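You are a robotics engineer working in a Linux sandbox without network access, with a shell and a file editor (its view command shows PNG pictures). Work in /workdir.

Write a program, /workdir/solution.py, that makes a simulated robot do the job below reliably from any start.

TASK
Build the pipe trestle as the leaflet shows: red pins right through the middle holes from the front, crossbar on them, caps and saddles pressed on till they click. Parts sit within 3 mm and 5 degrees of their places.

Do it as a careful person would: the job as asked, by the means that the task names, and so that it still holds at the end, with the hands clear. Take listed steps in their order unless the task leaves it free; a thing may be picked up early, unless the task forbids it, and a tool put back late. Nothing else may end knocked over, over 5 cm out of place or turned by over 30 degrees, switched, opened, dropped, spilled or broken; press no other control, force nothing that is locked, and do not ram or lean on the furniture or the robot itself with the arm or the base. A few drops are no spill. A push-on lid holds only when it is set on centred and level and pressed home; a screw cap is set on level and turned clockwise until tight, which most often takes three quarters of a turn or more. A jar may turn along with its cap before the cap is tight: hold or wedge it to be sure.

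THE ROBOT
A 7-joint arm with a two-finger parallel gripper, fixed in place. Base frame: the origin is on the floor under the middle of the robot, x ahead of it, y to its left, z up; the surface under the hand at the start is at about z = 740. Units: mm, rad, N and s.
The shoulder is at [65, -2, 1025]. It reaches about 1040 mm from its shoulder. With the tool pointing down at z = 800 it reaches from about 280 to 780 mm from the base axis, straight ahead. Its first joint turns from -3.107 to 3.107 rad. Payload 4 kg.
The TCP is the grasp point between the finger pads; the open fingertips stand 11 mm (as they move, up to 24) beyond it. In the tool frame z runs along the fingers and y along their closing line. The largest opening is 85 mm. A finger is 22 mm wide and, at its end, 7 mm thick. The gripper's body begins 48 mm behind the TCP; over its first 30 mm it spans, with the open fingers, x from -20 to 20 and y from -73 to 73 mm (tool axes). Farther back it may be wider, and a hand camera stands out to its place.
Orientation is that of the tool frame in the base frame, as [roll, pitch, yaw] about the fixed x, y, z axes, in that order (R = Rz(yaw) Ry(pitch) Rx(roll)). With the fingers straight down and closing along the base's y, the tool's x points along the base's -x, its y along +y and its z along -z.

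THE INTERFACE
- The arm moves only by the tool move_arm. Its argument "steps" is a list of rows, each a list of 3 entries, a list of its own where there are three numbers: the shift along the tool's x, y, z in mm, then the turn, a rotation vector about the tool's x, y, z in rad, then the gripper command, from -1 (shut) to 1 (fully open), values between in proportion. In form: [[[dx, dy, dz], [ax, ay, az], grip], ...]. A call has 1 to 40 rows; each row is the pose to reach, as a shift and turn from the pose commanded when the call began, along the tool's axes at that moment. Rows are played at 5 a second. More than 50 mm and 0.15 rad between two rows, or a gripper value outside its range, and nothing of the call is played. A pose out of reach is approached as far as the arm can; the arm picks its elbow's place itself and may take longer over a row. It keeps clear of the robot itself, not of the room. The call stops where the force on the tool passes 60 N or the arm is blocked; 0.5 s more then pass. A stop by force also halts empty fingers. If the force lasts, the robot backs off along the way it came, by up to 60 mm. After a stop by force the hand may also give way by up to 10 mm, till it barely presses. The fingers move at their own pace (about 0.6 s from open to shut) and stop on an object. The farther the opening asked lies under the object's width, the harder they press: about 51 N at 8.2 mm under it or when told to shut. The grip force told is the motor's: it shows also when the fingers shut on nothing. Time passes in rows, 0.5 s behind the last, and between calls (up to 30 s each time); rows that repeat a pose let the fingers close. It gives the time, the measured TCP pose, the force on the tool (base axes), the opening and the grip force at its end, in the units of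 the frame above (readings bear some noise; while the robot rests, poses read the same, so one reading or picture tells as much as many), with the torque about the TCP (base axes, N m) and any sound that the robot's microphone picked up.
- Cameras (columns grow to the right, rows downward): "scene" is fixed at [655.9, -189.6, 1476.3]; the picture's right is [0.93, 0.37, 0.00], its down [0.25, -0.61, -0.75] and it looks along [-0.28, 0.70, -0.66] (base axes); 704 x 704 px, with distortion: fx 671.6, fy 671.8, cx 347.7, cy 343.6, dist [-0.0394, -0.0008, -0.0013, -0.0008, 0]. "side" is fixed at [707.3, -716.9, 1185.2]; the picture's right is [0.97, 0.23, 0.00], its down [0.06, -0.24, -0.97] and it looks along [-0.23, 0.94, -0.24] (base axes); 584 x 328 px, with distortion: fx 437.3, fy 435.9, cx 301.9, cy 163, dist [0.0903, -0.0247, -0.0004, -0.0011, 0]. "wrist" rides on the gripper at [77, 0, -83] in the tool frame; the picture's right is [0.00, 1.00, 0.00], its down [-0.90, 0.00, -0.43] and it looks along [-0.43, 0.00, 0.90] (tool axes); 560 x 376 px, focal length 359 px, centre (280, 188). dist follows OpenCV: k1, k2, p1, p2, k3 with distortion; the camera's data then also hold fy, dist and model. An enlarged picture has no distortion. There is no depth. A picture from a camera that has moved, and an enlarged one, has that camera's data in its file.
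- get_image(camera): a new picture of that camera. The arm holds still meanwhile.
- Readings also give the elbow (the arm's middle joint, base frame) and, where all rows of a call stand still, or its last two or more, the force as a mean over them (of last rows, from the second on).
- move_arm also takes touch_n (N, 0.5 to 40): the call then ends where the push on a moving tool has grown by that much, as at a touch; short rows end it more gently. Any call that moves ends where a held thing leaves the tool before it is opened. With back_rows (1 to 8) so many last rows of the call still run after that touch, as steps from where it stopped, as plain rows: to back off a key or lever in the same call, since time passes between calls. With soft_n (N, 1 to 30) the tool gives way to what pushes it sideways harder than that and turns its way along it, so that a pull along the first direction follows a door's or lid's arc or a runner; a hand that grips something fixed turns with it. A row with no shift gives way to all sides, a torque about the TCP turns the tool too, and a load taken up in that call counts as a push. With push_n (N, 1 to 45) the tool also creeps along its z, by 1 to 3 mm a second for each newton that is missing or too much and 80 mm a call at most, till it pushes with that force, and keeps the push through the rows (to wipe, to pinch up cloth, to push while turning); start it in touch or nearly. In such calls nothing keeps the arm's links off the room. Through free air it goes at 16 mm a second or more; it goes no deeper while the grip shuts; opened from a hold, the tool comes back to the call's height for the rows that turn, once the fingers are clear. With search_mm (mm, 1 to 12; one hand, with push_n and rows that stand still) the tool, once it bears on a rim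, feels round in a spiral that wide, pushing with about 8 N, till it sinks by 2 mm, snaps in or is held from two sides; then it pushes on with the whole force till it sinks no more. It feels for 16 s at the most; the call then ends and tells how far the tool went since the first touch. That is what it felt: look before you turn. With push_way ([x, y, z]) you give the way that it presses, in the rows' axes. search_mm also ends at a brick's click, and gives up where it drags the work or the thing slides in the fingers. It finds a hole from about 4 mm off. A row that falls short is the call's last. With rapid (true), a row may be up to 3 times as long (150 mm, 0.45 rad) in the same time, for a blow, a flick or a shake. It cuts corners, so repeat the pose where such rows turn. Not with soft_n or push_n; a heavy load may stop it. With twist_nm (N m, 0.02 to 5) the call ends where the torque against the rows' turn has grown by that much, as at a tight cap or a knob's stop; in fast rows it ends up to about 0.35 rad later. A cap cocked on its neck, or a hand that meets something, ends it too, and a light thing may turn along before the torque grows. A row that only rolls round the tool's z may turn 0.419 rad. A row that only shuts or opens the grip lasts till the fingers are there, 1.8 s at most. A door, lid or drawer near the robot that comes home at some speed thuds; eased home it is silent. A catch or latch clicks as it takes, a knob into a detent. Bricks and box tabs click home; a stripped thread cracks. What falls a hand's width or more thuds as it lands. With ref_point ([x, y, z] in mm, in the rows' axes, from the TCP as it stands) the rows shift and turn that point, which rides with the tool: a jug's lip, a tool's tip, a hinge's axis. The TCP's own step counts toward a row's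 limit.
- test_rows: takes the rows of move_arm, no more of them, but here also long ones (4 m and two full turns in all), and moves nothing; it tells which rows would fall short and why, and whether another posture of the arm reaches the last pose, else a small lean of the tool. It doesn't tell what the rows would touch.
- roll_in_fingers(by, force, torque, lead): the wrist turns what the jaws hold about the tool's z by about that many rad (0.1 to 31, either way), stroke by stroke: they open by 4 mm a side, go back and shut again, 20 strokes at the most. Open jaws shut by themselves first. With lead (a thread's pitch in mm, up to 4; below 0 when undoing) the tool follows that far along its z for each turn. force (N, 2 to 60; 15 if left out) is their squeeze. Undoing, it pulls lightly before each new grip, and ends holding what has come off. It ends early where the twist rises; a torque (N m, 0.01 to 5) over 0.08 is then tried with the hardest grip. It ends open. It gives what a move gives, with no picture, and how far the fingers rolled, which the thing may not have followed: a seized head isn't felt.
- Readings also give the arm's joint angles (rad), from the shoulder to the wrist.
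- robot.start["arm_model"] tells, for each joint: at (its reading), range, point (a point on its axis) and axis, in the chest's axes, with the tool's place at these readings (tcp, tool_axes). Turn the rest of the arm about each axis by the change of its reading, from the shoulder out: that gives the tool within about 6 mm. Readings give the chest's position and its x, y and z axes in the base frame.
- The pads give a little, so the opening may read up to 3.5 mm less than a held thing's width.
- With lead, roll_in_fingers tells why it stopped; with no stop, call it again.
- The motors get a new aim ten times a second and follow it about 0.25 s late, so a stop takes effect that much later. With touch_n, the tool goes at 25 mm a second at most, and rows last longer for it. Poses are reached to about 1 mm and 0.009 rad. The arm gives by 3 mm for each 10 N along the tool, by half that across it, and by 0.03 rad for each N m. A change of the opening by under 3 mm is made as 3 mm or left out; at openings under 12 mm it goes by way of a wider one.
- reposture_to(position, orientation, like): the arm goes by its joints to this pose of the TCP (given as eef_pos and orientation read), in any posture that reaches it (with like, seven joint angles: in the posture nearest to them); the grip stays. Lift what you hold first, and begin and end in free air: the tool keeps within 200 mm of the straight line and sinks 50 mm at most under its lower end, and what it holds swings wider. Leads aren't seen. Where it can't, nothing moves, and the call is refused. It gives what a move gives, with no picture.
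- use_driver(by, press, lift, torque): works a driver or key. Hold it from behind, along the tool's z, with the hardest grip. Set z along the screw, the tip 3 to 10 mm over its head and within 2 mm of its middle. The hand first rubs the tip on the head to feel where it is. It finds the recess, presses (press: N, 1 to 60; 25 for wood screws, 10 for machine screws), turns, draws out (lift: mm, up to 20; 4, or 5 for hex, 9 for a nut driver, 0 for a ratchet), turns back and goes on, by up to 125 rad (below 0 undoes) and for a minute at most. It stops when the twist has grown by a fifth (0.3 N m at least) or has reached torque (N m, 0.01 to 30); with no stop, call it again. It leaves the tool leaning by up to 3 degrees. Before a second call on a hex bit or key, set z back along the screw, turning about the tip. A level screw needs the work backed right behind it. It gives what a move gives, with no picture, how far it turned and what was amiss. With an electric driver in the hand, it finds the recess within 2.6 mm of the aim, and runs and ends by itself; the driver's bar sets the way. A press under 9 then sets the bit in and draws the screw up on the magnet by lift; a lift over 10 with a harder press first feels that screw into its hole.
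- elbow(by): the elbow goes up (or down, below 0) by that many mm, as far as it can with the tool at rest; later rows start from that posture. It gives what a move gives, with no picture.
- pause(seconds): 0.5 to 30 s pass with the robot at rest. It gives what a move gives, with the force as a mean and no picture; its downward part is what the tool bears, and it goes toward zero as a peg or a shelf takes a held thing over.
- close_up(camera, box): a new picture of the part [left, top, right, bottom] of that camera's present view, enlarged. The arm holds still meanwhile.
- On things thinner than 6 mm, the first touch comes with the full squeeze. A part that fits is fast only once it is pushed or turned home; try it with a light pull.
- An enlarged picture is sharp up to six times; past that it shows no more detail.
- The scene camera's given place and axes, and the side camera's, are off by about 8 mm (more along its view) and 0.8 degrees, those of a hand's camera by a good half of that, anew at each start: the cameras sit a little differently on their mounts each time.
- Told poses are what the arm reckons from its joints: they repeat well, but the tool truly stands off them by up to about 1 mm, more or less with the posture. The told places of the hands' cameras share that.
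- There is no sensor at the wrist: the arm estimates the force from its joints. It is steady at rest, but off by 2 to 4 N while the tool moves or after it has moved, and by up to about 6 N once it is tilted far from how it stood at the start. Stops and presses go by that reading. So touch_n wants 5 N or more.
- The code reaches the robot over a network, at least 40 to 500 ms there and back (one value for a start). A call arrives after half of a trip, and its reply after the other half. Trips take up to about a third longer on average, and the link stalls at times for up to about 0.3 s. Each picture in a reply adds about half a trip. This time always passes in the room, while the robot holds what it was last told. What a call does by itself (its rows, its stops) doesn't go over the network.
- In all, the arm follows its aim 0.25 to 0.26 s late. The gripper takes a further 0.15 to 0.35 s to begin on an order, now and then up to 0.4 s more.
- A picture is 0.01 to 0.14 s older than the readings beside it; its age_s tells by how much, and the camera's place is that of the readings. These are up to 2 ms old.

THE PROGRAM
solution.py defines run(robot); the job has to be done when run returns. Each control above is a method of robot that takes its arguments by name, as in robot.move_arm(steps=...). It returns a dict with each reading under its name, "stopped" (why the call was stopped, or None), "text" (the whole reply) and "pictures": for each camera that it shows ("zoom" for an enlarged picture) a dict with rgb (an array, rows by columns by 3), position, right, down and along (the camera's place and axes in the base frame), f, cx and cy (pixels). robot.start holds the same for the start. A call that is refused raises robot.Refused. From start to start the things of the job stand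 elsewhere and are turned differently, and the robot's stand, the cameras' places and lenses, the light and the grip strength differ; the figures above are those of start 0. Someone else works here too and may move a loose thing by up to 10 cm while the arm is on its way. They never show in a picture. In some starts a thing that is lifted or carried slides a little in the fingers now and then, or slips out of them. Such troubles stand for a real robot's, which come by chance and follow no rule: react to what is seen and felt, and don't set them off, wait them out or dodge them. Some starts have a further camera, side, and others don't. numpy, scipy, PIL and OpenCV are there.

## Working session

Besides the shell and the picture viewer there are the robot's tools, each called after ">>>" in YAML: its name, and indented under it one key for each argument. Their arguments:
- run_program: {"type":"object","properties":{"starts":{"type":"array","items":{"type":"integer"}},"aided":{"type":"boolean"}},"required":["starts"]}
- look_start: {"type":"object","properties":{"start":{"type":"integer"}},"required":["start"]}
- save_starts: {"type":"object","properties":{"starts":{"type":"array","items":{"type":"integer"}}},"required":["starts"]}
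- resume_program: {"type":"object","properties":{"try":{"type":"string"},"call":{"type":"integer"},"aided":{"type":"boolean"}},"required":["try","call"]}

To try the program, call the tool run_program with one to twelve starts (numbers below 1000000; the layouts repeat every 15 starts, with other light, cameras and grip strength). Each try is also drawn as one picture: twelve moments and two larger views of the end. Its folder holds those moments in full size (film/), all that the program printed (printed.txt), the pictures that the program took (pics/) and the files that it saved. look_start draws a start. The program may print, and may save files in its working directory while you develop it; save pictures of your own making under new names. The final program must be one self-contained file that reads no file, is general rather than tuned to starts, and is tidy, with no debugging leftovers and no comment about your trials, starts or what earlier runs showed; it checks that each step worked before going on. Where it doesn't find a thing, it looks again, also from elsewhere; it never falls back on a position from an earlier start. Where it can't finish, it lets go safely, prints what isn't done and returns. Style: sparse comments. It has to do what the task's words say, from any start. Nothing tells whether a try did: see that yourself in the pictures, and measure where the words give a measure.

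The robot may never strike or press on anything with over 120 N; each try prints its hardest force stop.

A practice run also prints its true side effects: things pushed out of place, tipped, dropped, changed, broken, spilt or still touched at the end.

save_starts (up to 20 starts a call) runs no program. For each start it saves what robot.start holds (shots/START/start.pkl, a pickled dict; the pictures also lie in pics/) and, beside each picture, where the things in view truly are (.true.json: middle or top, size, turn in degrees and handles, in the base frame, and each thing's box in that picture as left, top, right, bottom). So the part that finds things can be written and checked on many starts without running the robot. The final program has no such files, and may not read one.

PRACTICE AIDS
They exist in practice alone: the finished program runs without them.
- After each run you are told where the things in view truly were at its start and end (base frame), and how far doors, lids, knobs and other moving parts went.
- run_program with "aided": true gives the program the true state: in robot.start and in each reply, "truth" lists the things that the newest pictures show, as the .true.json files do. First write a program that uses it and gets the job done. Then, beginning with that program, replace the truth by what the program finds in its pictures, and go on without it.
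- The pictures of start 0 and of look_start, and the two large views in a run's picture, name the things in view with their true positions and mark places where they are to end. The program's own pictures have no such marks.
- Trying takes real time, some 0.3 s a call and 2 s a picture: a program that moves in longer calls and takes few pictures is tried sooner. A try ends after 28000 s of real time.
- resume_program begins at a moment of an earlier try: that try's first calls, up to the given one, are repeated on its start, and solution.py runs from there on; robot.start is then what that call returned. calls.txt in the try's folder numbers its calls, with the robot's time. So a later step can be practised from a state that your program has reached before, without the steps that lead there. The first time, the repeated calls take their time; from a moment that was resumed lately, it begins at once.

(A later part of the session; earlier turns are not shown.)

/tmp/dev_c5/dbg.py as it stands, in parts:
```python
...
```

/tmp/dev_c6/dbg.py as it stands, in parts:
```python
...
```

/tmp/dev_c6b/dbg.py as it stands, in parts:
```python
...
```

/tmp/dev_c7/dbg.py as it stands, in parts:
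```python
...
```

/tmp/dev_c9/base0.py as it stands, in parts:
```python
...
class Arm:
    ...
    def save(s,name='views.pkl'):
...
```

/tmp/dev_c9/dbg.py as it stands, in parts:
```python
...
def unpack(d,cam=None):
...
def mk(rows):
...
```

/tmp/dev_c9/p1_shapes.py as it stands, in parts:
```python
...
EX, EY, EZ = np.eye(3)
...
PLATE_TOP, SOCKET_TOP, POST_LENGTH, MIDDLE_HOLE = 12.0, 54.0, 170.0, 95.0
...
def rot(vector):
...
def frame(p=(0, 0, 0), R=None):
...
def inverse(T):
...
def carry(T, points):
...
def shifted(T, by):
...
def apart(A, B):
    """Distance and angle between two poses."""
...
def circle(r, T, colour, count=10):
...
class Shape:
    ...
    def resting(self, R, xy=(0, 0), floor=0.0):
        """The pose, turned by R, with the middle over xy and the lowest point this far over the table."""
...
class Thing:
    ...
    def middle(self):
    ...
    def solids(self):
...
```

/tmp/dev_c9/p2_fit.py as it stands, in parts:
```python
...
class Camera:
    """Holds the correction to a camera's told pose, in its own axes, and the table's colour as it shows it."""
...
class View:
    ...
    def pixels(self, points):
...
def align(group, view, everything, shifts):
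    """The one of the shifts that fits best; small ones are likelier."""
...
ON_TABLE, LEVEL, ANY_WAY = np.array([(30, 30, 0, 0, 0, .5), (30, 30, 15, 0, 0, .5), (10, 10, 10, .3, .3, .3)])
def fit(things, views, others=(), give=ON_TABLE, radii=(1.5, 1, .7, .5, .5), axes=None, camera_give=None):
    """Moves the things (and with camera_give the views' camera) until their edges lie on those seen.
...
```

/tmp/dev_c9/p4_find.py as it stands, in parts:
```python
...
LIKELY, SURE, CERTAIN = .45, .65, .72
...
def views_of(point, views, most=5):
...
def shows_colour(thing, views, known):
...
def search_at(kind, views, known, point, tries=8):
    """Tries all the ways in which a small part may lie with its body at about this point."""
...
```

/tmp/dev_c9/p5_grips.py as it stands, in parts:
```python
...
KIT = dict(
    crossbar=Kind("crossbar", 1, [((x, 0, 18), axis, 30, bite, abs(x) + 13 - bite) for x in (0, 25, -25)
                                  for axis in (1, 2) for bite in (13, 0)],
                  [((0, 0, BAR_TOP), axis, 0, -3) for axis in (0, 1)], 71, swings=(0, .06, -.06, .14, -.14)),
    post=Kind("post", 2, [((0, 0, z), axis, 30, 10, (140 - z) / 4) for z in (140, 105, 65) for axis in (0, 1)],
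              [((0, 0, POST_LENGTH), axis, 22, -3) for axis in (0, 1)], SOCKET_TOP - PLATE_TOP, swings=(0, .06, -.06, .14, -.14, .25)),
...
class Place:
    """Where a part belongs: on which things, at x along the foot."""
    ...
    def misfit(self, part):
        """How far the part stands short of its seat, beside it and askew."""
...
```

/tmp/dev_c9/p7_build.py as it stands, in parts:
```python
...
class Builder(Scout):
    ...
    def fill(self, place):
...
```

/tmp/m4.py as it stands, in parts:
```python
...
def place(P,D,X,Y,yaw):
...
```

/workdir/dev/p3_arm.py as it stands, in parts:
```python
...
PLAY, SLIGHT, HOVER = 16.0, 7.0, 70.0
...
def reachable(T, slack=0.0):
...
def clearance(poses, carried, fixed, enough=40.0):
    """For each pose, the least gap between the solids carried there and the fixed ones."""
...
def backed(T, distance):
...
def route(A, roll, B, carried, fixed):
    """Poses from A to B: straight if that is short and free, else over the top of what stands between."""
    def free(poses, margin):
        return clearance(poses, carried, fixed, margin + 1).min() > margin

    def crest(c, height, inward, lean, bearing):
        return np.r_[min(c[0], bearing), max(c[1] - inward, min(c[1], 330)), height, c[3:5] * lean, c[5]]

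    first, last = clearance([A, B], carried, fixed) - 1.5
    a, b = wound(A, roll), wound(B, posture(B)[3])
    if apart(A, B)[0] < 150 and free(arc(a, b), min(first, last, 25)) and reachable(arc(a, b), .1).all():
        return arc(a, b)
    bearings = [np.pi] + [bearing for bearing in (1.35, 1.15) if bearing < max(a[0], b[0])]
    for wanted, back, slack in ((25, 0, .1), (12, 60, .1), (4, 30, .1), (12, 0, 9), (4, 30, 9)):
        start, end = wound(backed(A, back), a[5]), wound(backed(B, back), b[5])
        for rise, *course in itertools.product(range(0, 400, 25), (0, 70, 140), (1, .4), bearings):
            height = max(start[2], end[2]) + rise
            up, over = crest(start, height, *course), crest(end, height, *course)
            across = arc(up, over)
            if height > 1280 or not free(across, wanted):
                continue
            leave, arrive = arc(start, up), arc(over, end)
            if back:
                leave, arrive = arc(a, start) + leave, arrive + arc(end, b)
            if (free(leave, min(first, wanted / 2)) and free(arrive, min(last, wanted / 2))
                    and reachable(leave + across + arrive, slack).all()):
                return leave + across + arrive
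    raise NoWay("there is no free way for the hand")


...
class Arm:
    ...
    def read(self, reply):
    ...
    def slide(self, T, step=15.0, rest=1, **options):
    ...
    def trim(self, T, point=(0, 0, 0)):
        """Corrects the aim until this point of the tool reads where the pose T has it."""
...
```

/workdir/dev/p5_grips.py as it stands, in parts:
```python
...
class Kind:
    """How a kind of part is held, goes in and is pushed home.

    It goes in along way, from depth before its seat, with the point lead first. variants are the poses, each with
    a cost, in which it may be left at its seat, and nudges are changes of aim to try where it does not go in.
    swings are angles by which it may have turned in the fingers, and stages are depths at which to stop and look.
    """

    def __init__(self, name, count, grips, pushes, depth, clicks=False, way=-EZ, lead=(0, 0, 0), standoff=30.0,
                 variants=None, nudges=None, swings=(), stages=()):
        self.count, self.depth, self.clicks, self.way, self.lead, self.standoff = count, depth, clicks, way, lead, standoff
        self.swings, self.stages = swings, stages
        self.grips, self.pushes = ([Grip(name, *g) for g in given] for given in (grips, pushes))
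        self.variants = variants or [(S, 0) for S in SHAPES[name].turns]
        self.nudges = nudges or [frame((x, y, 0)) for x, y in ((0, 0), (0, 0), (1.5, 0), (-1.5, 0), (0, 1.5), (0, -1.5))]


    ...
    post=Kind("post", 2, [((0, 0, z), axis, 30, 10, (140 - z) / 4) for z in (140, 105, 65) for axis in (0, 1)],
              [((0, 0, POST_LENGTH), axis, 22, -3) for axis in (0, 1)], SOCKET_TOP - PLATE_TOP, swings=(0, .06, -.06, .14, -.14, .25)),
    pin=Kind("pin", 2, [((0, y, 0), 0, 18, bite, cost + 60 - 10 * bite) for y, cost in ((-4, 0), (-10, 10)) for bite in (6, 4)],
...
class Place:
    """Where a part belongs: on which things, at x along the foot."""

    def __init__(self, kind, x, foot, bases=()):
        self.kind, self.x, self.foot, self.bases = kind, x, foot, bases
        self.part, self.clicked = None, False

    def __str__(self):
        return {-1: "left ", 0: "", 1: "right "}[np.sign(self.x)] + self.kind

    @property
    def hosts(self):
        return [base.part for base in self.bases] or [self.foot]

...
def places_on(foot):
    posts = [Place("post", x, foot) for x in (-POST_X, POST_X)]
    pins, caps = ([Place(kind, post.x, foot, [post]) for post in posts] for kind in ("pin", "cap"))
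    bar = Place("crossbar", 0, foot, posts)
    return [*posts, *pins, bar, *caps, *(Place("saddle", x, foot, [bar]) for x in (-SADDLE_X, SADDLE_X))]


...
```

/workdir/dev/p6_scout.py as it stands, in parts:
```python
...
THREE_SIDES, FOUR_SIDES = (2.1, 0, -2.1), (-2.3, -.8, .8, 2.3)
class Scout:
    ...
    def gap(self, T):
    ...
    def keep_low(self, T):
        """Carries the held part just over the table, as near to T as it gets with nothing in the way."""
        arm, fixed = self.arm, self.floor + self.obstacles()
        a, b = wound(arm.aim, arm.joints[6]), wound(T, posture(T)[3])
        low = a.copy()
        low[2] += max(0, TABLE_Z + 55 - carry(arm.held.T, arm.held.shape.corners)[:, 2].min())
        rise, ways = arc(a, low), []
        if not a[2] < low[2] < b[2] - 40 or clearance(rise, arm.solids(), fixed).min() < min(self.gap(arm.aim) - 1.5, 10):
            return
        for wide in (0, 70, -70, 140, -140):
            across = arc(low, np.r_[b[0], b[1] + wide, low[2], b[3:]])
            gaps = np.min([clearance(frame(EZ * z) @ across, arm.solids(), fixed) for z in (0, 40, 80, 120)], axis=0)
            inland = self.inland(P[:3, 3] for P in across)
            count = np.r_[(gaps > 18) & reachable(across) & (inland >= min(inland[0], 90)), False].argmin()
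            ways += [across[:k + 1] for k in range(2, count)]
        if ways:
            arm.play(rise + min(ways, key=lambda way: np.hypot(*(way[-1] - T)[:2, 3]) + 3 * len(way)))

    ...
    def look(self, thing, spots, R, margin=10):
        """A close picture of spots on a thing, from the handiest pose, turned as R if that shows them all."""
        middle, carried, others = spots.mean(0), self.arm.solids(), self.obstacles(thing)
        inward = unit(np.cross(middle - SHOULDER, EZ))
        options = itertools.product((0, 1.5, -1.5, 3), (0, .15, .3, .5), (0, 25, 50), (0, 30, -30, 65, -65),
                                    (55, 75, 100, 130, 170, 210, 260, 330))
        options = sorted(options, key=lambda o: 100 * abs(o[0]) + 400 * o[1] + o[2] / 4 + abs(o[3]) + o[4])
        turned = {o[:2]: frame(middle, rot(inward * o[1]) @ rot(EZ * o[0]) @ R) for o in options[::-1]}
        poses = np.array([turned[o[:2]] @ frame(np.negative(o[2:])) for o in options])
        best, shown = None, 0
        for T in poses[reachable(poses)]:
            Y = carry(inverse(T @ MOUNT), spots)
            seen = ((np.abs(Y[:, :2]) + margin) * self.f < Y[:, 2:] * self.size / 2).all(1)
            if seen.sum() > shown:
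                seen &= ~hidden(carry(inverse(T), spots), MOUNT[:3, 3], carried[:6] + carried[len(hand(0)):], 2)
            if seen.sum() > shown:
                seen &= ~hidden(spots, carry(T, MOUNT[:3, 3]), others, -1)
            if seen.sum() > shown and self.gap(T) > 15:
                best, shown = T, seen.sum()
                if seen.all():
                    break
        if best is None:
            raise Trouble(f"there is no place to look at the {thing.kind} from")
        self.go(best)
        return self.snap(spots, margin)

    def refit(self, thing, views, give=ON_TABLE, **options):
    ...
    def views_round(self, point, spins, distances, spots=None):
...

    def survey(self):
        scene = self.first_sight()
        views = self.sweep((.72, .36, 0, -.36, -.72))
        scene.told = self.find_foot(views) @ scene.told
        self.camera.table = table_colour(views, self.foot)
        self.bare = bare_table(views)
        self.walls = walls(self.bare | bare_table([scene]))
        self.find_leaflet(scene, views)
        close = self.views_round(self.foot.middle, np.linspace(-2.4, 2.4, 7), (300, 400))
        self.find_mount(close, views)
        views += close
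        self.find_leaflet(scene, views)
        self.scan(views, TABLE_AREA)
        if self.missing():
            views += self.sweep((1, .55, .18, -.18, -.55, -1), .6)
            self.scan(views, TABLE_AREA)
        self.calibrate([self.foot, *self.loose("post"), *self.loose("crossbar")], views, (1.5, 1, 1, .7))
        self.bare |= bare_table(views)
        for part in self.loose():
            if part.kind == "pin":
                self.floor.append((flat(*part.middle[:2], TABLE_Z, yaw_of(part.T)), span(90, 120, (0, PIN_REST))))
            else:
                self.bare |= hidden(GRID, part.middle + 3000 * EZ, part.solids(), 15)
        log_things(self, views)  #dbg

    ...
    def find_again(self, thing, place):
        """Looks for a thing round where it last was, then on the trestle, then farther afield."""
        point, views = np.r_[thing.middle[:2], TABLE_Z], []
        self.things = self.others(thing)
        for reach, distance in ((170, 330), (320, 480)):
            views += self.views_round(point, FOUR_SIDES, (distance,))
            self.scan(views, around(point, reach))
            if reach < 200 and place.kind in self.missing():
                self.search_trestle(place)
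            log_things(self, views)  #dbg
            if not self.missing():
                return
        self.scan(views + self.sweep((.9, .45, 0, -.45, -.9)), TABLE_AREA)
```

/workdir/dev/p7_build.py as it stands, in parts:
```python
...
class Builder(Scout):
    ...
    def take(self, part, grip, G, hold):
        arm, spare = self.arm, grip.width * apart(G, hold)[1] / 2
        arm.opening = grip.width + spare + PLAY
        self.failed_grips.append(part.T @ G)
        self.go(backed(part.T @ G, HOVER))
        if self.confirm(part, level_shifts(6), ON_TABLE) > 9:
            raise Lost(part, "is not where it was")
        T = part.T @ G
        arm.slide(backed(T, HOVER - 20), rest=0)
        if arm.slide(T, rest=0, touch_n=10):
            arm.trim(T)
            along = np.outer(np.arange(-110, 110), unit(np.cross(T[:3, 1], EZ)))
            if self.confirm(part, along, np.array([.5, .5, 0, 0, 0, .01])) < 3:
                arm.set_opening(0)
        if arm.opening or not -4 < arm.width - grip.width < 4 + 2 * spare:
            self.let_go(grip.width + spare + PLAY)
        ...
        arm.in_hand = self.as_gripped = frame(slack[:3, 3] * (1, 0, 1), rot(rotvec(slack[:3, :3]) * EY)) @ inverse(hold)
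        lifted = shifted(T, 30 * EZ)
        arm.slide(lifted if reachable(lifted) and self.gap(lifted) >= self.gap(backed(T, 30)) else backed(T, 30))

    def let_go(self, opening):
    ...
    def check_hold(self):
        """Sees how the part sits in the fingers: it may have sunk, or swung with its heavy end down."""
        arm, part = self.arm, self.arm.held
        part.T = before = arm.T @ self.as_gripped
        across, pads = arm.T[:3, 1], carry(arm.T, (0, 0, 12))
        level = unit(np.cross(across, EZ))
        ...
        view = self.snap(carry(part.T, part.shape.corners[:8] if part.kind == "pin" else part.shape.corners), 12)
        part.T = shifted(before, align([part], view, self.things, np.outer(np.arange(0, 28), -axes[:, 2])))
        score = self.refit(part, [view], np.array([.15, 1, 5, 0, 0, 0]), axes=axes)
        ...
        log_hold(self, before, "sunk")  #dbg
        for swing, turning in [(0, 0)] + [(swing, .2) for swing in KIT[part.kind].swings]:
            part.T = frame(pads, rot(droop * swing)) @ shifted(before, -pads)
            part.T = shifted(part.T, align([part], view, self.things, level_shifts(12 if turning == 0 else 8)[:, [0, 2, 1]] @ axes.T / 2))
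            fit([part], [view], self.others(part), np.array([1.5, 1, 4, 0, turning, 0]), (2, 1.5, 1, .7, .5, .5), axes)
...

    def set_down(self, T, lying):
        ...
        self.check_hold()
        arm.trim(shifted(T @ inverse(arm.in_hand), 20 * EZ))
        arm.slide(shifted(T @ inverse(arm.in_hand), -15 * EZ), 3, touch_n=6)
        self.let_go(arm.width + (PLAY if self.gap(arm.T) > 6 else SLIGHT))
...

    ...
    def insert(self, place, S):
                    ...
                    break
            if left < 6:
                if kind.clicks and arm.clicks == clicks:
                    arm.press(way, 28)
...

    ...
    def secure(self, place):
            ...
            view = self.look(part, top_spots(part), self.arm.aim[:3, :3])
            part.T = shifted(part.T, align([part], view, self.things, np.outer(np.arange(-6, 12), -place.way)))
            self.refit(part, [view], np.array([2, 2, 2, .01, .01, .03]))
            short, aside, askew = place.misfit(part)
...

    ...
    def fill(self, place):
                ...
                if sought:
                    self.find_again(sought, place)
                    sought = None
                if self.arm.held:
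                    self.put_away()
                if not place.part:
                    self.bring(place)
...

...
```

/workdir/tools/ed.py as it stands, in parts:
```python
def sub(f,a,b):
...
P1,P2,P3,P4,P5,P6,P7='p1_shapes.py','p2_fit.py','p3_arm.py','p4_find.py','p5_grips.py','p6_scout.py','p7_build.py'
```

View /tmp/a.png

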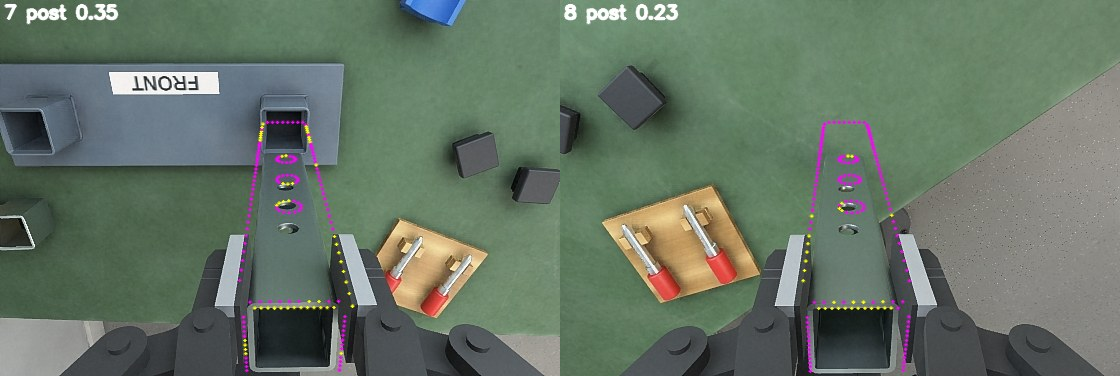

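```bash
cd /workdir && awk '/DROP saddle/{f=1} f' runs/028_start311/log.txt | grep -v " mv \|thing \|hold " | head -42 | cut -c1-260; grep "thing leaflet" runs/028_start311/log.txt | head -1; ls runs/028_start311 | grep -v "^al\|^fit" | tr '\n' ' '
```

```text
[364] !! DROP saddle [681. 237. 866.]
[367] !! trouble left saddle the saddle slipped out of the fingers
[376] views 4
[376] fit#92 saddle (763.6 164.2 755.5) yaw 146.8 tilt 0.0 sc 0.91 ev 181 true [764.0, 164.0, 755.0] -33.0
[376] search saddle 0.62/0.92/111 0.34/0.28/-40 0.33/0.15/-114 0.32/0.30/-35 0.30/0.00/0 0.29/0.16/-38 best saddle (690.1 331.0 755.5) yaw -139.5 tilt 180.0 sc 0.92 ev 111
[376] search saddle 0.62/0.91/110 0.61/0.91/109 0.55/0.91/110 0.48/0.48/20 0.47/0.49/15 0.46/0.48/11 0.45/0.92/111 0.39/0.47/7 0.37/0.49/24 0.36/0.40/-37 0.34/0.32/-32 0.34/0.31/-43 0.33/0.53/43 0.33/0.00/0 best saddle (690.2 331.0 755.5) yaw 40.5 tilt 180.0 s
[376] blotch saddle [682.22 318.84 754.  ] 0.45
[383] views 3
[383] study#6 saddle [682. 319. 754.] -> None true [691. 331. 755.] [40.0, 37.0, 31.0] true [764. 164. 755.] [40.0, 37.0, 31.0]
[393] views 3
[393] in place? saddle (457.5 254.1 883.7) yaw 47.3 tilt 13.0 sc 0.33 ev -33 short 1.07 aside 7.30 askew 0.23
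[393] study#7 saddle [463. 253. 868.] -> saddle (457.5 254.1 883.7) yaw 47.3 tilt 13.0 sc 0.33 ev -33 true [691. 331. 755.] [40.0, 37.0, 31.0] true [764. 164. 755.] [40.0, 37.0, 31.0]
[402] views 3
[402] search saddle 0.25/0.23/-32 0.25/0.29/-15 0.25/0.29/-21 0.23/0.23/-26 0.23/0.16/-91 0.23/0.24/-92 0.23/0.18/-85 0.22/0.10/-174 0.21/0.23/-66 0.21/0.24/-37 0.21/0.18/-91 0.20/0.24/-36 0.20/0.23/-35 0.20/0.27/-25 best saddle (557.2 370.8 885.9) yaw 48.5 ti
[410] views 4
[410] fit#93 saddle (763.6 164.1 755.5) yaw 146.8 tilt 0.0 sc 0.93 ev 219 true [764.0, 164.0, 755.0] -33.0
[410] search saddle 0.64/0.92/132 0.36/0.27/-88 0.36/0.32/-34 0.32/0.32/-35 0.31/0.00/0 0.30/0.00/0 best saddle (690.3 330.8 755.5) yaw -139.9 tilt 180.0 sc 0.92 ev 132
[410] search saddle 0.64/0.92/130 0.62/0.93/134 0.58/0.91/129 0.49/0.52/26 0.49/0.51/46 0.47/0.50/20 0.47/0.92/131 0.40/0.50/26 0.39/0.27/-135 0.38/0.50/43 0.36/0.29/-47 0.36/0.28/-82 0.35/0.26/-57 0.35/0.51/10 best saddle (690.3 330.9 755.5) yaw 40.1 tilt 180
[410] blotch saddle [679.22 321.84 754.  ] 0.52
[417] views 3
[417] study#8 saddle [679. 322. 754.] -> None true [691. 331. 755.] [40.0, 37.0, 31.0] true [764. 164. 755.] [40.0, 37.0, 31.0]
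[439] views 10
[439] fit#94 saddle (763.6 164.1 755.5) yaw 146.9 tilt 0.0 sc 0.93 ev 218 true [764.0, 164.0, 755.0] -33.0
[439] search saddle 0.63/0.90/130 0.37/0.22/-110 0.37/0.28/-48 0.33/0.50/7 0.32/0.17/-41 0.31/0.28/-44 best saddle (690.1 331.1 755.5) yaw -139.2 tilt 180.0 sc 0.90 ev 130
[439] search saddle 0.63/0.90/132 0.62/0.90/132 0.57/0.90/131 0.49/0.59/56 0.48/0.46/6 0.47/0.90/132 0.47/0.48/11 0.41/0.45/0 0.41/0.00/0 0.39/0.28/-112 0.37/0.53/9 0.37/0.25/-96 0.37/0.46/7 0.36/0.32/-54 best saddle (690.2 331.1 755.5) yaw -139.3 tilt 180.0 s
[439] blotch saddle [679. 321. 754.] 0.53
[446] views 3
[446] study#9 saddle [679. 321. 754.] -> None true [691. 331. 755.] [40.0, 37.0, 31.0] true [764. 164. 755.] [40.0, 37.0, 31.0]
[446] plan left saddle cost 25.27 rests 0 direct True w 37 [ 0.  0. 18.] lean 7.50 side 0.00
[448] fit#95 saddle (763.9 163.8 755.5) yaw 146.8 tilt 0.0 sc 1.00 ev 84 true [764.0, 164.0, 755.0] -33.0
[448] fit#96 saddle (763.9 163.8 755.5) yaw 146.8 tilt 0.0 sc 1.00 ev 84 true [764.0, 164.0, 755.0] -33.0
[454] fit#97 saddle (764.0 163.8 755.5) yaw 146.6 tilt 0.0 sc 1.00 ev 92 true [764.0, 164.0, 755.0] -33.0
[454] fit#98 saddle (764.0 163.8 755.5) yaw 146.5 tilt 0.0 sc 1.00 ev 92 true [764.0, 164.0, 755.0] -33.0
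[460] fit#99 crossbar (488.2 283.3 869.5) yaw 49.0 tilt 0.0 sc 0.76 ev 27 true [488.0, 281.0, 864.0] -131.0
[469] views 4
[469] search foot 0.33/0.35/-91 0.30/0.31/-126 0.27/0.25/-171 0.26/0.27/-163 best foot (490.4 276.9 764.4) yaw 51.8 tilt 0.0 sc 0.35 ev -91
[469] search foot 0.34/0.76/66 0.30/0.43/-4 0.28/0.35/-23 0.28/0.38/-15 best foot (486.8 279.9 767.4) yaw 49.0 tilt 0.0 sc 0.76 ev 66
[469] fit#100 foot (486.7 280.2 767.0) yaw 49.1 tilt 0.0 sc 0.95 ev 199 true [487.0, 280.0, 767.0] 49.0
[472] fit#101 crossbar (488.3 283.1 869.5) yaw 49.0 tilt 0.0 sc 0.75 ev 26 true [488.0, 281.0, 864.0] -131.0
[474] fit#102 saddle (464.7 256.3 929.3) yaw -130.6 tilt 0.2 sc 1.00 ev 54 true [465.0, 256.0, 930.0] 49.0
[477] left left saddle -1.59 [0.16 0.67 1.59] F [0.2 0.9 1.7]
[482] fit#103 saddle (464.7 255.8 881.0) yaw 48.0 tilt 0.2 sc 0.90 ev 58 true [465.0, 255.0, 881.0] 49.0
[40] thing leaflet (636.8 495.4 872.5) yaw -45.2 tilt 60.0 sc 0.99 ev 212
calls.txt film film.png log.txt pics printed.txt scan1.pkl scan10.pkl scan2.pkl scan3.pkl scan4.pkl scan5.pkl scan6.pkl scan7.pkl scan8.pkl scan9.pkl solution.py study1.jpg study1.pkl study10.jpg study10.pkl study11.jpg study11.pkl study12.jpg study12.pkl study13.jpg study13.pkl study14.jpg study14.pkl study15.jpg study15.pkl study16.jpg study16.pkl study17.jpg study17.pkl study18.jpg study18.pkl study19.jpg study19.pkl study2.jpg study2.pkl study20.jpg study20.pkl study3.jpg study3.pkl study4.jpg study4.pkl study5.jpg study5.pkl study6.jpg study6.pkl study7.jpg study7.pkl study8.jpg study8.pkl study9.jpg study9.pkl views1.jpg views10.jpg views2.jpg views3.jpg views4.jpg views5.jpg views6.jpg views7.jpg views8.jpg views9.jpg 
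```

```bash
cd /workdir && python3 -c "
from PIL import Image
ims=[Image.open('runs/028_start%d/film.png'%s).convert('RGB').crop((100,600,1280,1000)) for s in (311,315,309)]
o=Image.new('RGB',(1180,1200))
for k,i in enumerate(ims): o.paste(i,(0,400*k))
o.save('/tmp/a.png')"
```

```text
(no output)
```

View /tmp/a.png

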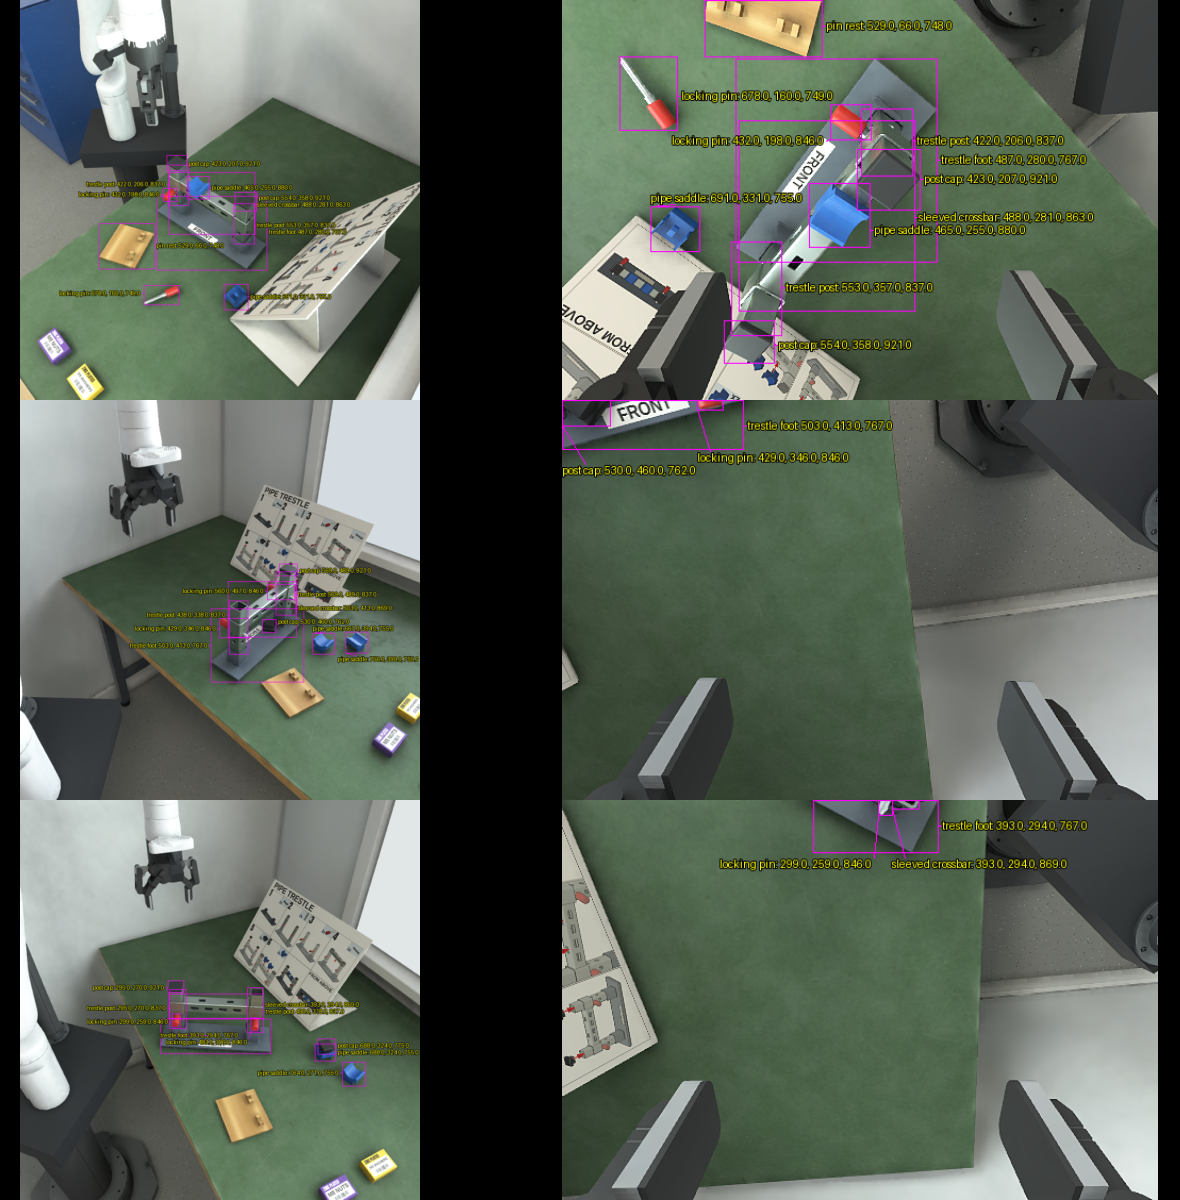

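```bash
cd /workdir && sed -n '/^def leaflet/,/^def [a-z]/p' dev/p1_shapes.py; cat > /tmp/t31.py <<'EOF'
exec(open('/workdir/dev/dbg.py').read())
d=pickle.load(open('/workdir/runs/028_start311/study6.pkl','rb')); print(d.keys())
T=mk(d['things']); L=[t for t in T if t.kind=='leaflet'][0]
s=Thing('saddle',frame()); s.T=s.shape.resting(rot(EZ*np.radians(40.5))@rot(EX*np.pi),(690.2,331.0))
print([clearance([frame()],s.solids(),[x])[0] for x in L.solids()], carry(inverse(L.T),s.middle), L.T[:3,3], L.shape.boxes)
V=[unpack(v) for v in d['views']]
print(shows_colour(s,V,T))
EOF
python3 /tmp/t31.py; sed -n '/^class Thing/,/^def [a-z]/p' dev/p1_shapes.py
```

```text
def leaflet_shape():
    edges = [oblong(420, 300, frame(), ANY, step=16, sides=(0, 1, 2)), oblong(420, 300, frame(), LIGHT, step=12, sides=(3,))]
    return Shape([], edges, [span(420, (-150, -90), (-10.5, 0)), span(420, (-90, 150), (-10.5, 0))], rests=((60, 0),))


SHAPES = dict(foot=foot_shape(), post=post_shape(), crossbar=bar_shape(), pin=pin_shape(),
              cap=cap_shape(), saddle=saddle_shape(), leaflet=leaflet_shape())


def tip_reach(width):
dict_keys(['views', 'fix', 'table', 'part', 'found', 'things', 'walls', 'floor', 'bare'])
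[np.float64(-13.999999999998108), np.float64(29.28082333997459)] [ 154.28 -140.38    3.85] [633.55 492.24 875.15] [array([[-210. , -150. ,  -10.5],
       [ 210. ,  -90. ,    0. ]]), array([[-210. ,  -90. ,  -10.5],
       [ 210. ,  150. ,    0. ]])]
True
class Thing:
    def __init__(self, kind, T):
        self.kind, self.shape, self.T = kind, SHAPES[kind], T
        self.placed = False
        self.score = self.evidence = 0.0

    @property
    def middle(self):
        return carry(self.T, self.shape.middle)

    @property
    def body(self):
        """The middle of the thing, or of a pin's handle."""
        return self.T[:3, 3] if self.kind == "pin" else self.middle

    def solids(self):
        return [(self.T, box) for box in self.shape.boxes]
```

```bash
cd /workdir && cat > /tmp/t32.py <<'EOF'
exec(open('/workdir/dev/dbg.py').read())
d=pickle.load(open('/workdir/runs/028_start311/study6.pkl','rb'))
T=mk(d['things']); L=[t for t in T if t.kind=='leaflet'][0]
V=[unpack(v) for v in d['views']]
ims=[]
for v in V:
    im=np.ascontiguousarray(v.rgb.clip(0,255).astype(np.uint8))
    p=v.pixels(carry(L.T,np.c_[np.arange(-210,211,5),np.full(85,-150),np.zeros(85)]))
    for q in p: cv2.circle(im,(int(q[0]),int(q[1])),2,(255,0,255),-1)
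    ims.append(im)
cv2.imwrite('/tmp/a.png',np.hstack(ims)[...,::-1])
EOF
python3 /tmp/t32.py
```

```text
(no output)
```

View /tmp/a.png

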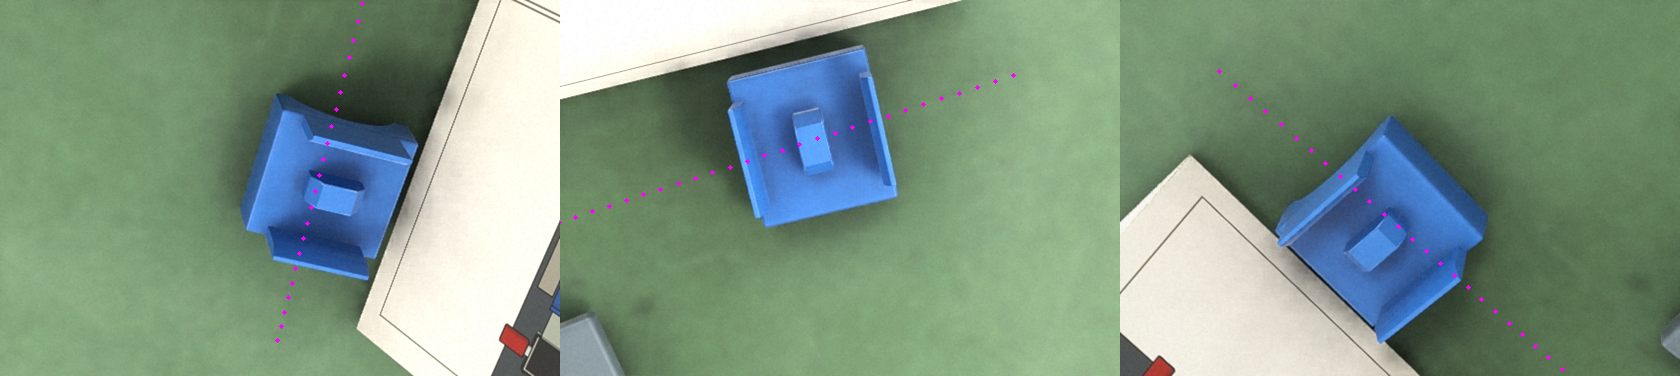

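```bash
cd /workdir && cat > /tmp/t33.py <<'EOF'
exec(open('/workdir/dev/dbg.py').read())
for f in sorted(glob.glob('/workdir/runs/02[58]_*/scan*.pkl')):
    if f.endswith('scan1.pkl') or int(f.split('scan')[1][:-4])>4: continue
    d=pickle.load(open(f,'rb')); T=mk(d['things']); L=[t for t in T if t.kind=='leaflet']
    if not L: continue
    L=L[0]; cam=Camera(); cam.fix=d['fix']; V=[unpack(v,cam) for v in d['views']]; b=L.T; o=[t for t in T if t is not L]
    fit([L],V,o,ON_TABLE,(2.5,1.5,1)); s0=L.score,L.evidence; L.T=b
    t0=time.time(); fit([L],V,o,ON_TABLE,(40,28,20,14,10,6,4,2.5,1.5,1))
    print(f[14:],len(V),'stay %.2f/%d'%s0,'wide %.2f/%d'%(L.score,L.evidence),'moved %.1f mm %.1f deg'%(apart(b,L.T)[0],np.degrees(apart(b,L.T)[1])),'%.1fs'%(time.time()-t0))
EOF
python3 /tmp/t33.py
```

```text
025_start300/scan2.pkl 4 stay 1.00/15 wide 1.00/15 moved 0.1 mm 0.1 deg 0.0s
025_start300/scan3.pkl 4 stay 0.69/6 wide 0.69/6 moved 0.1 mm 0.1 deg 0.0s
025_start300/scan4.pkl 4 stay 1.00/10 wide 0.95/9 moved 0.6 mm 0.2 deg 0.0s
025_start301/scan2.pkl 4 stay 0.00/0 wide 0.00/0 moved 0.0 mm 0.0 deg 0.0s
025_start301/scan3.pkl 4 stay 1.00/54 wide 1.00/54 moved 0.2 mm 0.0 deg 0.1s
025_start301/scan4.pkl 8 stay 1.00/141 wide 1.00/141 moved 0.2 mm 0.0 deg 0.1s
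025_start302/scan2.pkl 4 stay 0.44/3 wide 0.44/3 moved 1.0 mm 0.3 deg 0.0s
025_start302/scan3.pkl 4 stay 0.96/12 wide 1.00/13 moved 0.2 mm 0.1 deg 0.0s
025_start302/scan4.pkl 8 stay 1.00/86 wide 1.00/86 moved 0.5 mm 0.0 deg 0.1s
025_start303/scan2.pkl 4 stay 1.00/44 wide 1.00/44 moved 0.2 mm 0.1 deg 0.1s
025_start303/scan3.pkl 4 stay 1.00/14 wide 1.00/14 moved 1.5 mm 0.1 deg 0.0s
025_start303/scan4.pkl 4 stay 1.00/51 wide 1.00/51 moved 0.1 mm 0.1 deg 0.1s
025_start304/scan2.pkl 4 stay 0.06/-37 wide 0.97/39 moved 33.4 mm 2.3 deg 0.1s
025_start304/scan3.pkl 4 stay 0.07/-46 wide 1.00/64 moved 33.4 mm 2.4 deg 0.1s
025_start304/scan4.pkl 4 stay 0.00/0 wide 0.00/0 moved 0.0 mm 0.0 deg 0.0s
025_start305/scan2.pkl 4 stay 0.99/63 wide 0.99/63 moved 0.5 mm 0.2 deg 0.1s
025_start305/scan3.pkl 4 stay 0.00/0 wide 0.00/0 moved 0.0 mm 0.0 deg 0.0s
025_start305/scan4.pkl 8 stay 0.89/16 wide 0.90/17 moved 3.8 mm 0.1 deg 0.1s
025_start306/scan2.pkl 4 stay 1.00/38 wide 1.00/38 moved 0.8 mm 0.1 deg 0.1s
025_start306/scan3.pkl 8 stay 1.00/113 wide 1.00/113 moved 0.7 mm 0.1 deg 0.1s
025_start306/scan4.pkl 4 stay 0.96/13 wide 0.96/13 moved 0.6 mm 0.2 deg 0.0s
025_start307/scan2.pkl 4 stay 0.28/-11 wide 0.36/-4 moved 13.0 mm 0.5 deg 0.0s
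025_start307/scan3.pkl 8 stay 0.15/-61 wide 0.25/-40 moved 7.5 mm 3.4 deg 0.1s
025_start307/scan4.pkl 4 stay 0.14/-20 wide 0.37/-4 moved 12.6 mm 0.6 deg 0.0s
028_start309/scan2.pkl 4 stay 0.91/24 wide 0.93/25 moved 0.8 mm 0.1 deg 0.1s
028_start309/scan3.pkl 4 stay 0.89/33 wide 0.89/33 moved 0.7 mm 0.1 deg 0.1s
028_start309/scan4.pkl 4 stay 0.99/30 wide 0.99/30 moved 0.4 mm 0.1 deg 0.1s
028_start310/scan2.pkl 4 stay 1.00/76 wide 1.00/76 moved 0.3 mm 0.0 deg 0.1s
028_start310/scan3.pkl 4 stay 0.90/23 wide 0.90/23 moved 0.2 mm 0.1 deg 0.1s
028_start310/scan4.pkl 4 stay 1.00/68 wide 1.00/68 moved 0.6 mm 0.1 deg 0.1s
028_start311/scan2.pkl 4 stay 0.95/10 wide 0.95/10 moved 0.2 mm 0.1 deg 0.0s
028_start311/scan3.pkl 4 stay 0.10/-30 wide 0.64/14 moved 38.9 mm 4.3 deg 0.1s
028_start311/scan4.pkl 4 stay 0.12/-8 wide 0.00/0 moved 151.2 mm 12.4 deg 0.0s
028_start312/scan2.pkl 4 stay 1.00/57 wide 1.00/57 moved 0.2 mm 0.0 deg 0.1s
028_start312/scan3.pkl 4 stay 1.00/9 wide 1.00/9 moved 0.1 mm 0.0 deg 0.0s
028_start312/scan4.pkl 4 stay 0.38/3 wide 0.38/3 moved 0.5 mm 0.3 deg 0.0s
028_start313/scan2.pkl 4 stay 0.88/11 wide 0.88/11 moved 1.0 mm 0.0 deg 0.1s
028_start313/scan3.pkl 4 stay 0.77/8 wide 0.76/7 moved 2.0 mm 0.1 deg 0.0s
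028_start313/scan4.pkl 4 stay 0.00/0 wide 0.00/0 moved 0.0 mm 0.0 deg 0.0s
028_start314/scan2.pkl 4 stay 0.95/18 wide 0.95/18 moved 0.3 mm 0.0 deg 0.1s
028_start314/scan3.pkl 4 stay 1.00/14 wide 1.00/14 moved 0.0 mm 0.1 deg 0.0s
028_start314/scan4.pkl 4 stay 0.95/50 wide 0.95/50 moved 0.1 mm 0.0 deg 0.1s
028_start315/scan2.pkl 4 stay 0.00/0 wide 0.00/0 moved 0.0 mm 0.0 deg 0.0s
028_start315/scan3.pkl 4 stay 1.00/11 wide 1.00/11 moved 4.3 mm 1.0 deg 0.0s
028_start315/scan4.pkl 8 stay 0.87/45 wide 0.89/47 moved 0.7 mm 0.0 deg 0.1s
```

```bash
cd /workdir && awk '/DROP cap/{f=1} f' runs/028_start315/log.txt | grep -v " mv \|thing \|hold " | head -26 | cut -c1-300; cat > /tmp/t34.py <<'EOF'
exec(open('/workdir/dev/dbg.py').read())
for n in (2,3,4):
    d=pickle.load(open('/workdir/runs/028_start315/scan%d.pkl'%n,'rb')); T=mk(d['things']); cam=Camera(); cam.fix=d['fix']; cam.table=d['table']; V=[unpack(v,cam) for v in d['views']]
    P=np.array([530,460,762.])
    r=search_at('cap',views_of(P,V),T,P); r.sort(key=lambda t:-t.evidence); print(n,len(V),[(t.middle.round(),round(t.T[2,2],2),round(t.score,2),int(t.evidence),shows_colour(t,V,T)) for t in r[:2]])
    if n==3:
        ims=[]
        for v in V:
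            u=v.pixels(P).astype(int); im=cv2.copyMakeBorder(v.rgb.clip(0,255).astype(np.uint8),300,300,300,300,0)
            u=np.clip(u,-200,[700,500])+300; ims.append(cv2.resize(im[u[1]-60:u[1]+60,u[0]-60:u[0]+60],None,fx=2,fy=2))
        cv2.imwrite('/tmp/a.png',np.vstack([np.hstack(ims[:4]),np.hstack(ims[4:8])])[...,::-1])
EOF
python3 /tmp/t34.py
```

```text
[225] !! DROP cap [557. 303. 908.]
[228] !! trouble right cap the cap slipped out of the fingers
[237] views 4
[237] fit#62 saddle (666.1 393.3 755.5) yaw 134.0 tilt 0.0 sc 0.98 ev 120 true [667.0, 394.0, 755.0] -46.0
[237] fit#63 saddle (755.4 398.1 755.5) yaw 34.4 tilt 0.0 sc 0.90 ev 85 true [756.0, 399.0, 755.0] -146.0
[237] search cap 0.26/0.20/-68 0.24/0.18/-69 0.23/0.19/-66 0.22/0.28/-47 0.21/0.28/-43 0.20/0.17/-72 best cap (546.3 284.4 750.5) yaw 26.7 tilt 0.0 sc 0.28 ev -44
[237] search cap 0.34/0.31/-14 0.31/0.27/-42 0.29/0.22/-63 0.28/0.31/-38 0.28/0.35/-23 0.27/0.30/-35 0.27/0.38/-6 0.26/0.41/-1 0.26/0.21/-63 0.26/0.23/-66 0.25/0.22/-55 0.24/0.17/-65 0.24/0.27/-39 0.24/0.26/-53 best cap (611.7 233.9 734.9) yaw 29.7 tilt 14.6 sc 0.41 ev -1
[237] blotch cap [416.47 137.73 754.  ] 0.33
[237] blotch cap [392.47 161.73 754.  ] 0.28
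[244] views 3
[244] study#2 cap [416. 138. 754.] -> None true [530. 460. 762.] [34.0, 34.0, 21.0]
[252] views 3
[252] study#3 cap [392. 162. 754.] -> None true [530. 460. 762.] [34.0, 34.0, 21.0]
[261] views 3
[261] in place? cap (438.9 335.0 900.8) yaw -130.6 tilt 23.5 sc 0.43 ev -3 short -18.79 aside 5.81 askew 0.41
[261] study#4 cap [438. 336. 910.] -> cap (438.9 335.0 900.8) yaw -130.6 tilt 23.5 sc 0.43 ev -3 true [530. 460. 762.] [34.0, 34.0, 21.0]
[269] views 3
[269] search cap 0.39/0.73/15 0.36/0.70/23 0.32/0.53/0 0.32/0.17/-15 0.30/0.13/-18 0.30/0.68/13 0.30/0.22/-11 0.29/0.28/-10 0.28/0.57/12 0.27/0.33/-6 0.26/0.37/-12 0.25/0.36/-22 0.25/0.41/-6 0.24/0.50/7 best cap (569.0 487.0 932.7) yaw 49.7 tilt 168.4 sc 0.70 ev 23
[277] views 3
[277] study#5 cap [630. 520. 875.] -> None true [530. 460. 762.] [34.0, 34.0, 21.0]
[286] views 4
[286] fit#64 saddle (666.1 393.2 755.5) yaw 134.0 tilt 0.0 sc 0.98 ev 154 true [667.0, 394.0, 755.0] -46.0
[286] fit#65 saddle (755.6 398.5 755.5) yaw 33.8 tilt 0.0 sc 0.89 ev 190 true [756.0, 399.0, 755.0] -146.0
[286] search cap 0.39/0.37/-20 0.35/0.37/-16 0.33/0.44/-1 0.27/0.26/-22 0.26/0.20/-40 0.26/0.36/-29 best cap (818.1 188.2 750.5) yaw 40.8 tilt 0.0 sc 0.44 ev -1
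[286] search cap 0.39/0.39/-16 0.39/0.42/-3 0.36/0.38/-16 0.35/0.45/0 0.35/0.29/-32 0.34/0.42/-4 0.33/0.23/-50 0.31/0.41/-1 0.30/0.28/-40 0.30/0.37/-6 0.29/0.23/-62 0.28/0.29/-44 0.28/0.21/-63 0.28/0.24/-53 best cap (712.9 124.3 755.0) yaw 33.7 tilt 17.1 sc 0.45 ev -0
[286] blotch cap [209.47 338.73 754.  ] 0.26
2 4 [(array([525., 460., 767.]), np.float64(-0.1), np.float64(0.21), -24, np.True_), (array([525., 462., 769.]), np.float64(0.89), np.float64(0.2), -29, np.True_)]
3 4 [(array([530., 459., 763.]), np.float64(-1.0), np.float64(0.65), 26, np.True_), (array([530., 459., 763.]), np.float64(-1.0), np.float64(0.65), 26, np.True_)]Traceback (most recent call last):
  File "/tmp/t34.py", line 11, in <module>
    cv2.imwrite('/tmp/a.png',np.vstack([np.hstack(ims[:4]),np.hstack(ims[4:8])])[...,::-1])
                                                           ~~~~~~~~~^^^^^^^^^^
    return _nx.concatenate(arrs, 1, dtype=dtype, casting=casting)
           ~~~~~~~~~~~~~~~^^^^^^^^^^^^^^^^^^^^^^^^^^^^^^^^^^^^^^^
ValueError: need at least one array to concatenate
```

View /tmp/a.png

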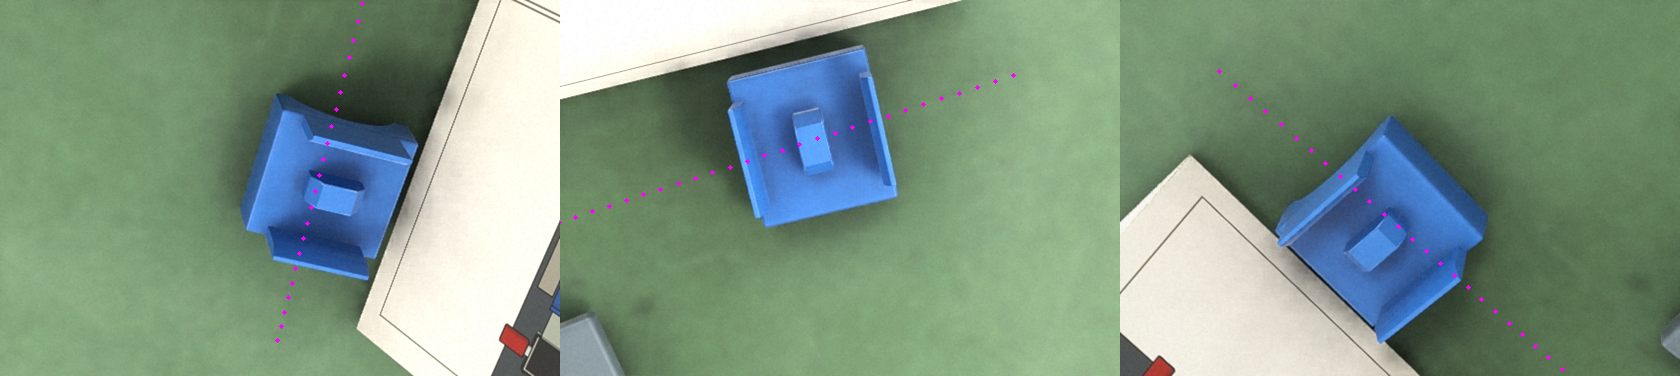

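```bash
cd /workdir && cat > /tmp/e10.py <<'EOF'
exec(open('/workdir/tools/ed.py').read())
# kinds
sub(P5,'''    swings are angles by which it may have turned in the fingers, and stages are depths at which to stop and look.
''','''    It may have swung and sunk in the fingers by about one of swings and sinks. stages are depths at which to stop
    and look, and it can be let go when it is less than grace short of its seat.
''')
sub(P5,'''variants=None, nudges=None, swings=(), stages=()):''','''variants=None, nudges=None, swings=(), sinks=(0,), stages=(), grace=6.0):''')
sub(P5,'''        self.swings, self.stages = swings, stages
''','''        self.swings, self.sinks, self.stages, self.grace = swings, sinks, stages, grace
''')
sub(P5,'''SOCKET_TOP - PLATE_TOP, swings=(0, .06, -.06, .14, -.14, .25)),''','''SOCKET_TOP - PLATE_TOP, standoff=40.0,
              swings=(0, .06, -.06, .14, -.14, .25, -.25), sinks=(0, 10, 20, 30), grace=33.0),''')
sub(P5,'''    """Where a part belongs: on which things, at x along the foot."""

    def __init__(self, kind, x, foot, bases=()):
        self.kind, self.x, self.foot, self.bases = kind, x, foot, bases
''','''    """Where a part belongs: at x along the foot, on or in the parts of bases and resting on those of props."""

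    def __init__(self, kind, x, foot, bases=(), props=()):
        self.kind, self.x, self.foot, self.bases, self.props = kind, x, foot, bases, props
''')
sub(P5,'''Place("crossbar", 0, foot, posts)''','''Place("crossbar", 0, foot, posts, pins)''')
# hold
sub(P7,'''np.outer(np.arange(0, 28), -axes[:, 2])''','''np.outer(np.arange(40), -axes[:, 2])''')
sub(P7,'''        for swing, turning in [(0, 0)] + [(swing, .2) for swing in KIT[part.kind].swings]:
            part.T = frame(pads, rot(droop * swing)) @ shifted(before, -pads)
''','''        for (swing, turning), sink in itertools.product([(0, 0)] + [(swing, .2) for swing in kind.swings], kind.sinks):
            part.T = frame(pads, rot(droop * swing)) @ shifted(before, -pads - sink * axes[:, 2])
''')
sub(P7,'''        arm, part = self.arm, self.arm.held
        part.T = before = arm.T @ self.as_gripped
''','''        arm, part, kind = self.arm, self.arm.held, KIT[self.arm.held.kind]
        part.T = before = arm.T @ self.as_gripped
''')
sub(P7,'''        lifted = shifted(T, 30 * EZ)
        arm.slide(lifted if reachable(lifted) and self.gap(lifted) >= self.gap(backed(T, 30)) else backed(T, 30))
''','''        lifted, drawn = shifted(T, 40 * EZ), backed(T, HOVER / 2)
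        arm.slide(lifted if reachable(lifted) and self.gap(lifted) >= self.gap(drawn) else drawn)
''')
sub(P7,'''        arm.trim(shifted(T @ inverse(arm.in_hand), 20 * EZ))
''','''        arm.trim(shifted(T @ inverse(arm.in_hand), 35 * EZ))
''')
sub(P7,'''            if left < 6:
''','''            if left < kind.grace:
''')
sub(P7,'''            part.T = shifted(part.T, align([part], view, self.things, np.outer(np.arange(-6, 12), -place.way)))
''','''            shifts = np.outer(np.arange(-6 - round(place.misfit(part)[0]), 12), -place.way)
            part.T = shifted(part.T, align([part], view, self.things, shifts))
''')
sub(P7,'''                    self.find_again(sought, place)
                    sought = None
''','''                    self.find_again(sought, place)
                    sought = None
                    for prop in place.props:
                        self.fill(prop)
''')
# room under what is carried
sub(P3,'''min(first, last, 25))''','''min(first, last, 35))''')
sub(P3,'''((25, 0, .1), (12, 60, .1)''','''((35, 0, .1), (25, 0, .1), (12, 60, .1)''')
sub(P6,'''for z in (0, 40, 80, 120)]''','''for z in (-15, 30, 75, 120)]''')
sub(P6,'''            if seen.sum() > shown and self.gap(T) > 15:
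''','''            if seen.sum() > shown and self.gap(T) > 15 and (not self.arm.held or self.gap(shifted(T, -30 * EZ)) > 3):
''')
# leaflet
sub(P6,'''    def survey(self):''','''    def follow_leaflet(self, views):
        """A falling part may have pushed the leaflet back."""
        for leaflet in (t for t in self.things if t.kind == "leaflet"):
            before = leaflet.T
            if self.refit(leaflet, views) < LIKELY:
                self.refit(leaflet, views, radii=(40, 28, 20, 14, 10, 6, 4, 2.5, 1.5, 1))
            if leaflet.evidence < 10:
                leaflet.T = before

    def survey(self):''')
sub(P6,'''            views += self.views_round(point, FOUR_SIDES, (distance,))
''','''            views += self.views_round(point, FOUR_SIDES, (distance,))
            self.follow_leaflet(views)
''')
EOF
python3 /tmp/e10.py && python3 tools/build.py dev && sed -n '/^def clearance/,/least = /p' dev/p3_arm.py | head -3
```

```text
dev 1951 lines
def clearance(poses, carried, fixed, enough=40.0):
    """For each pose, the least gap between the solids carried there and the fixed ones."""
    def spread(T, boxes):
```

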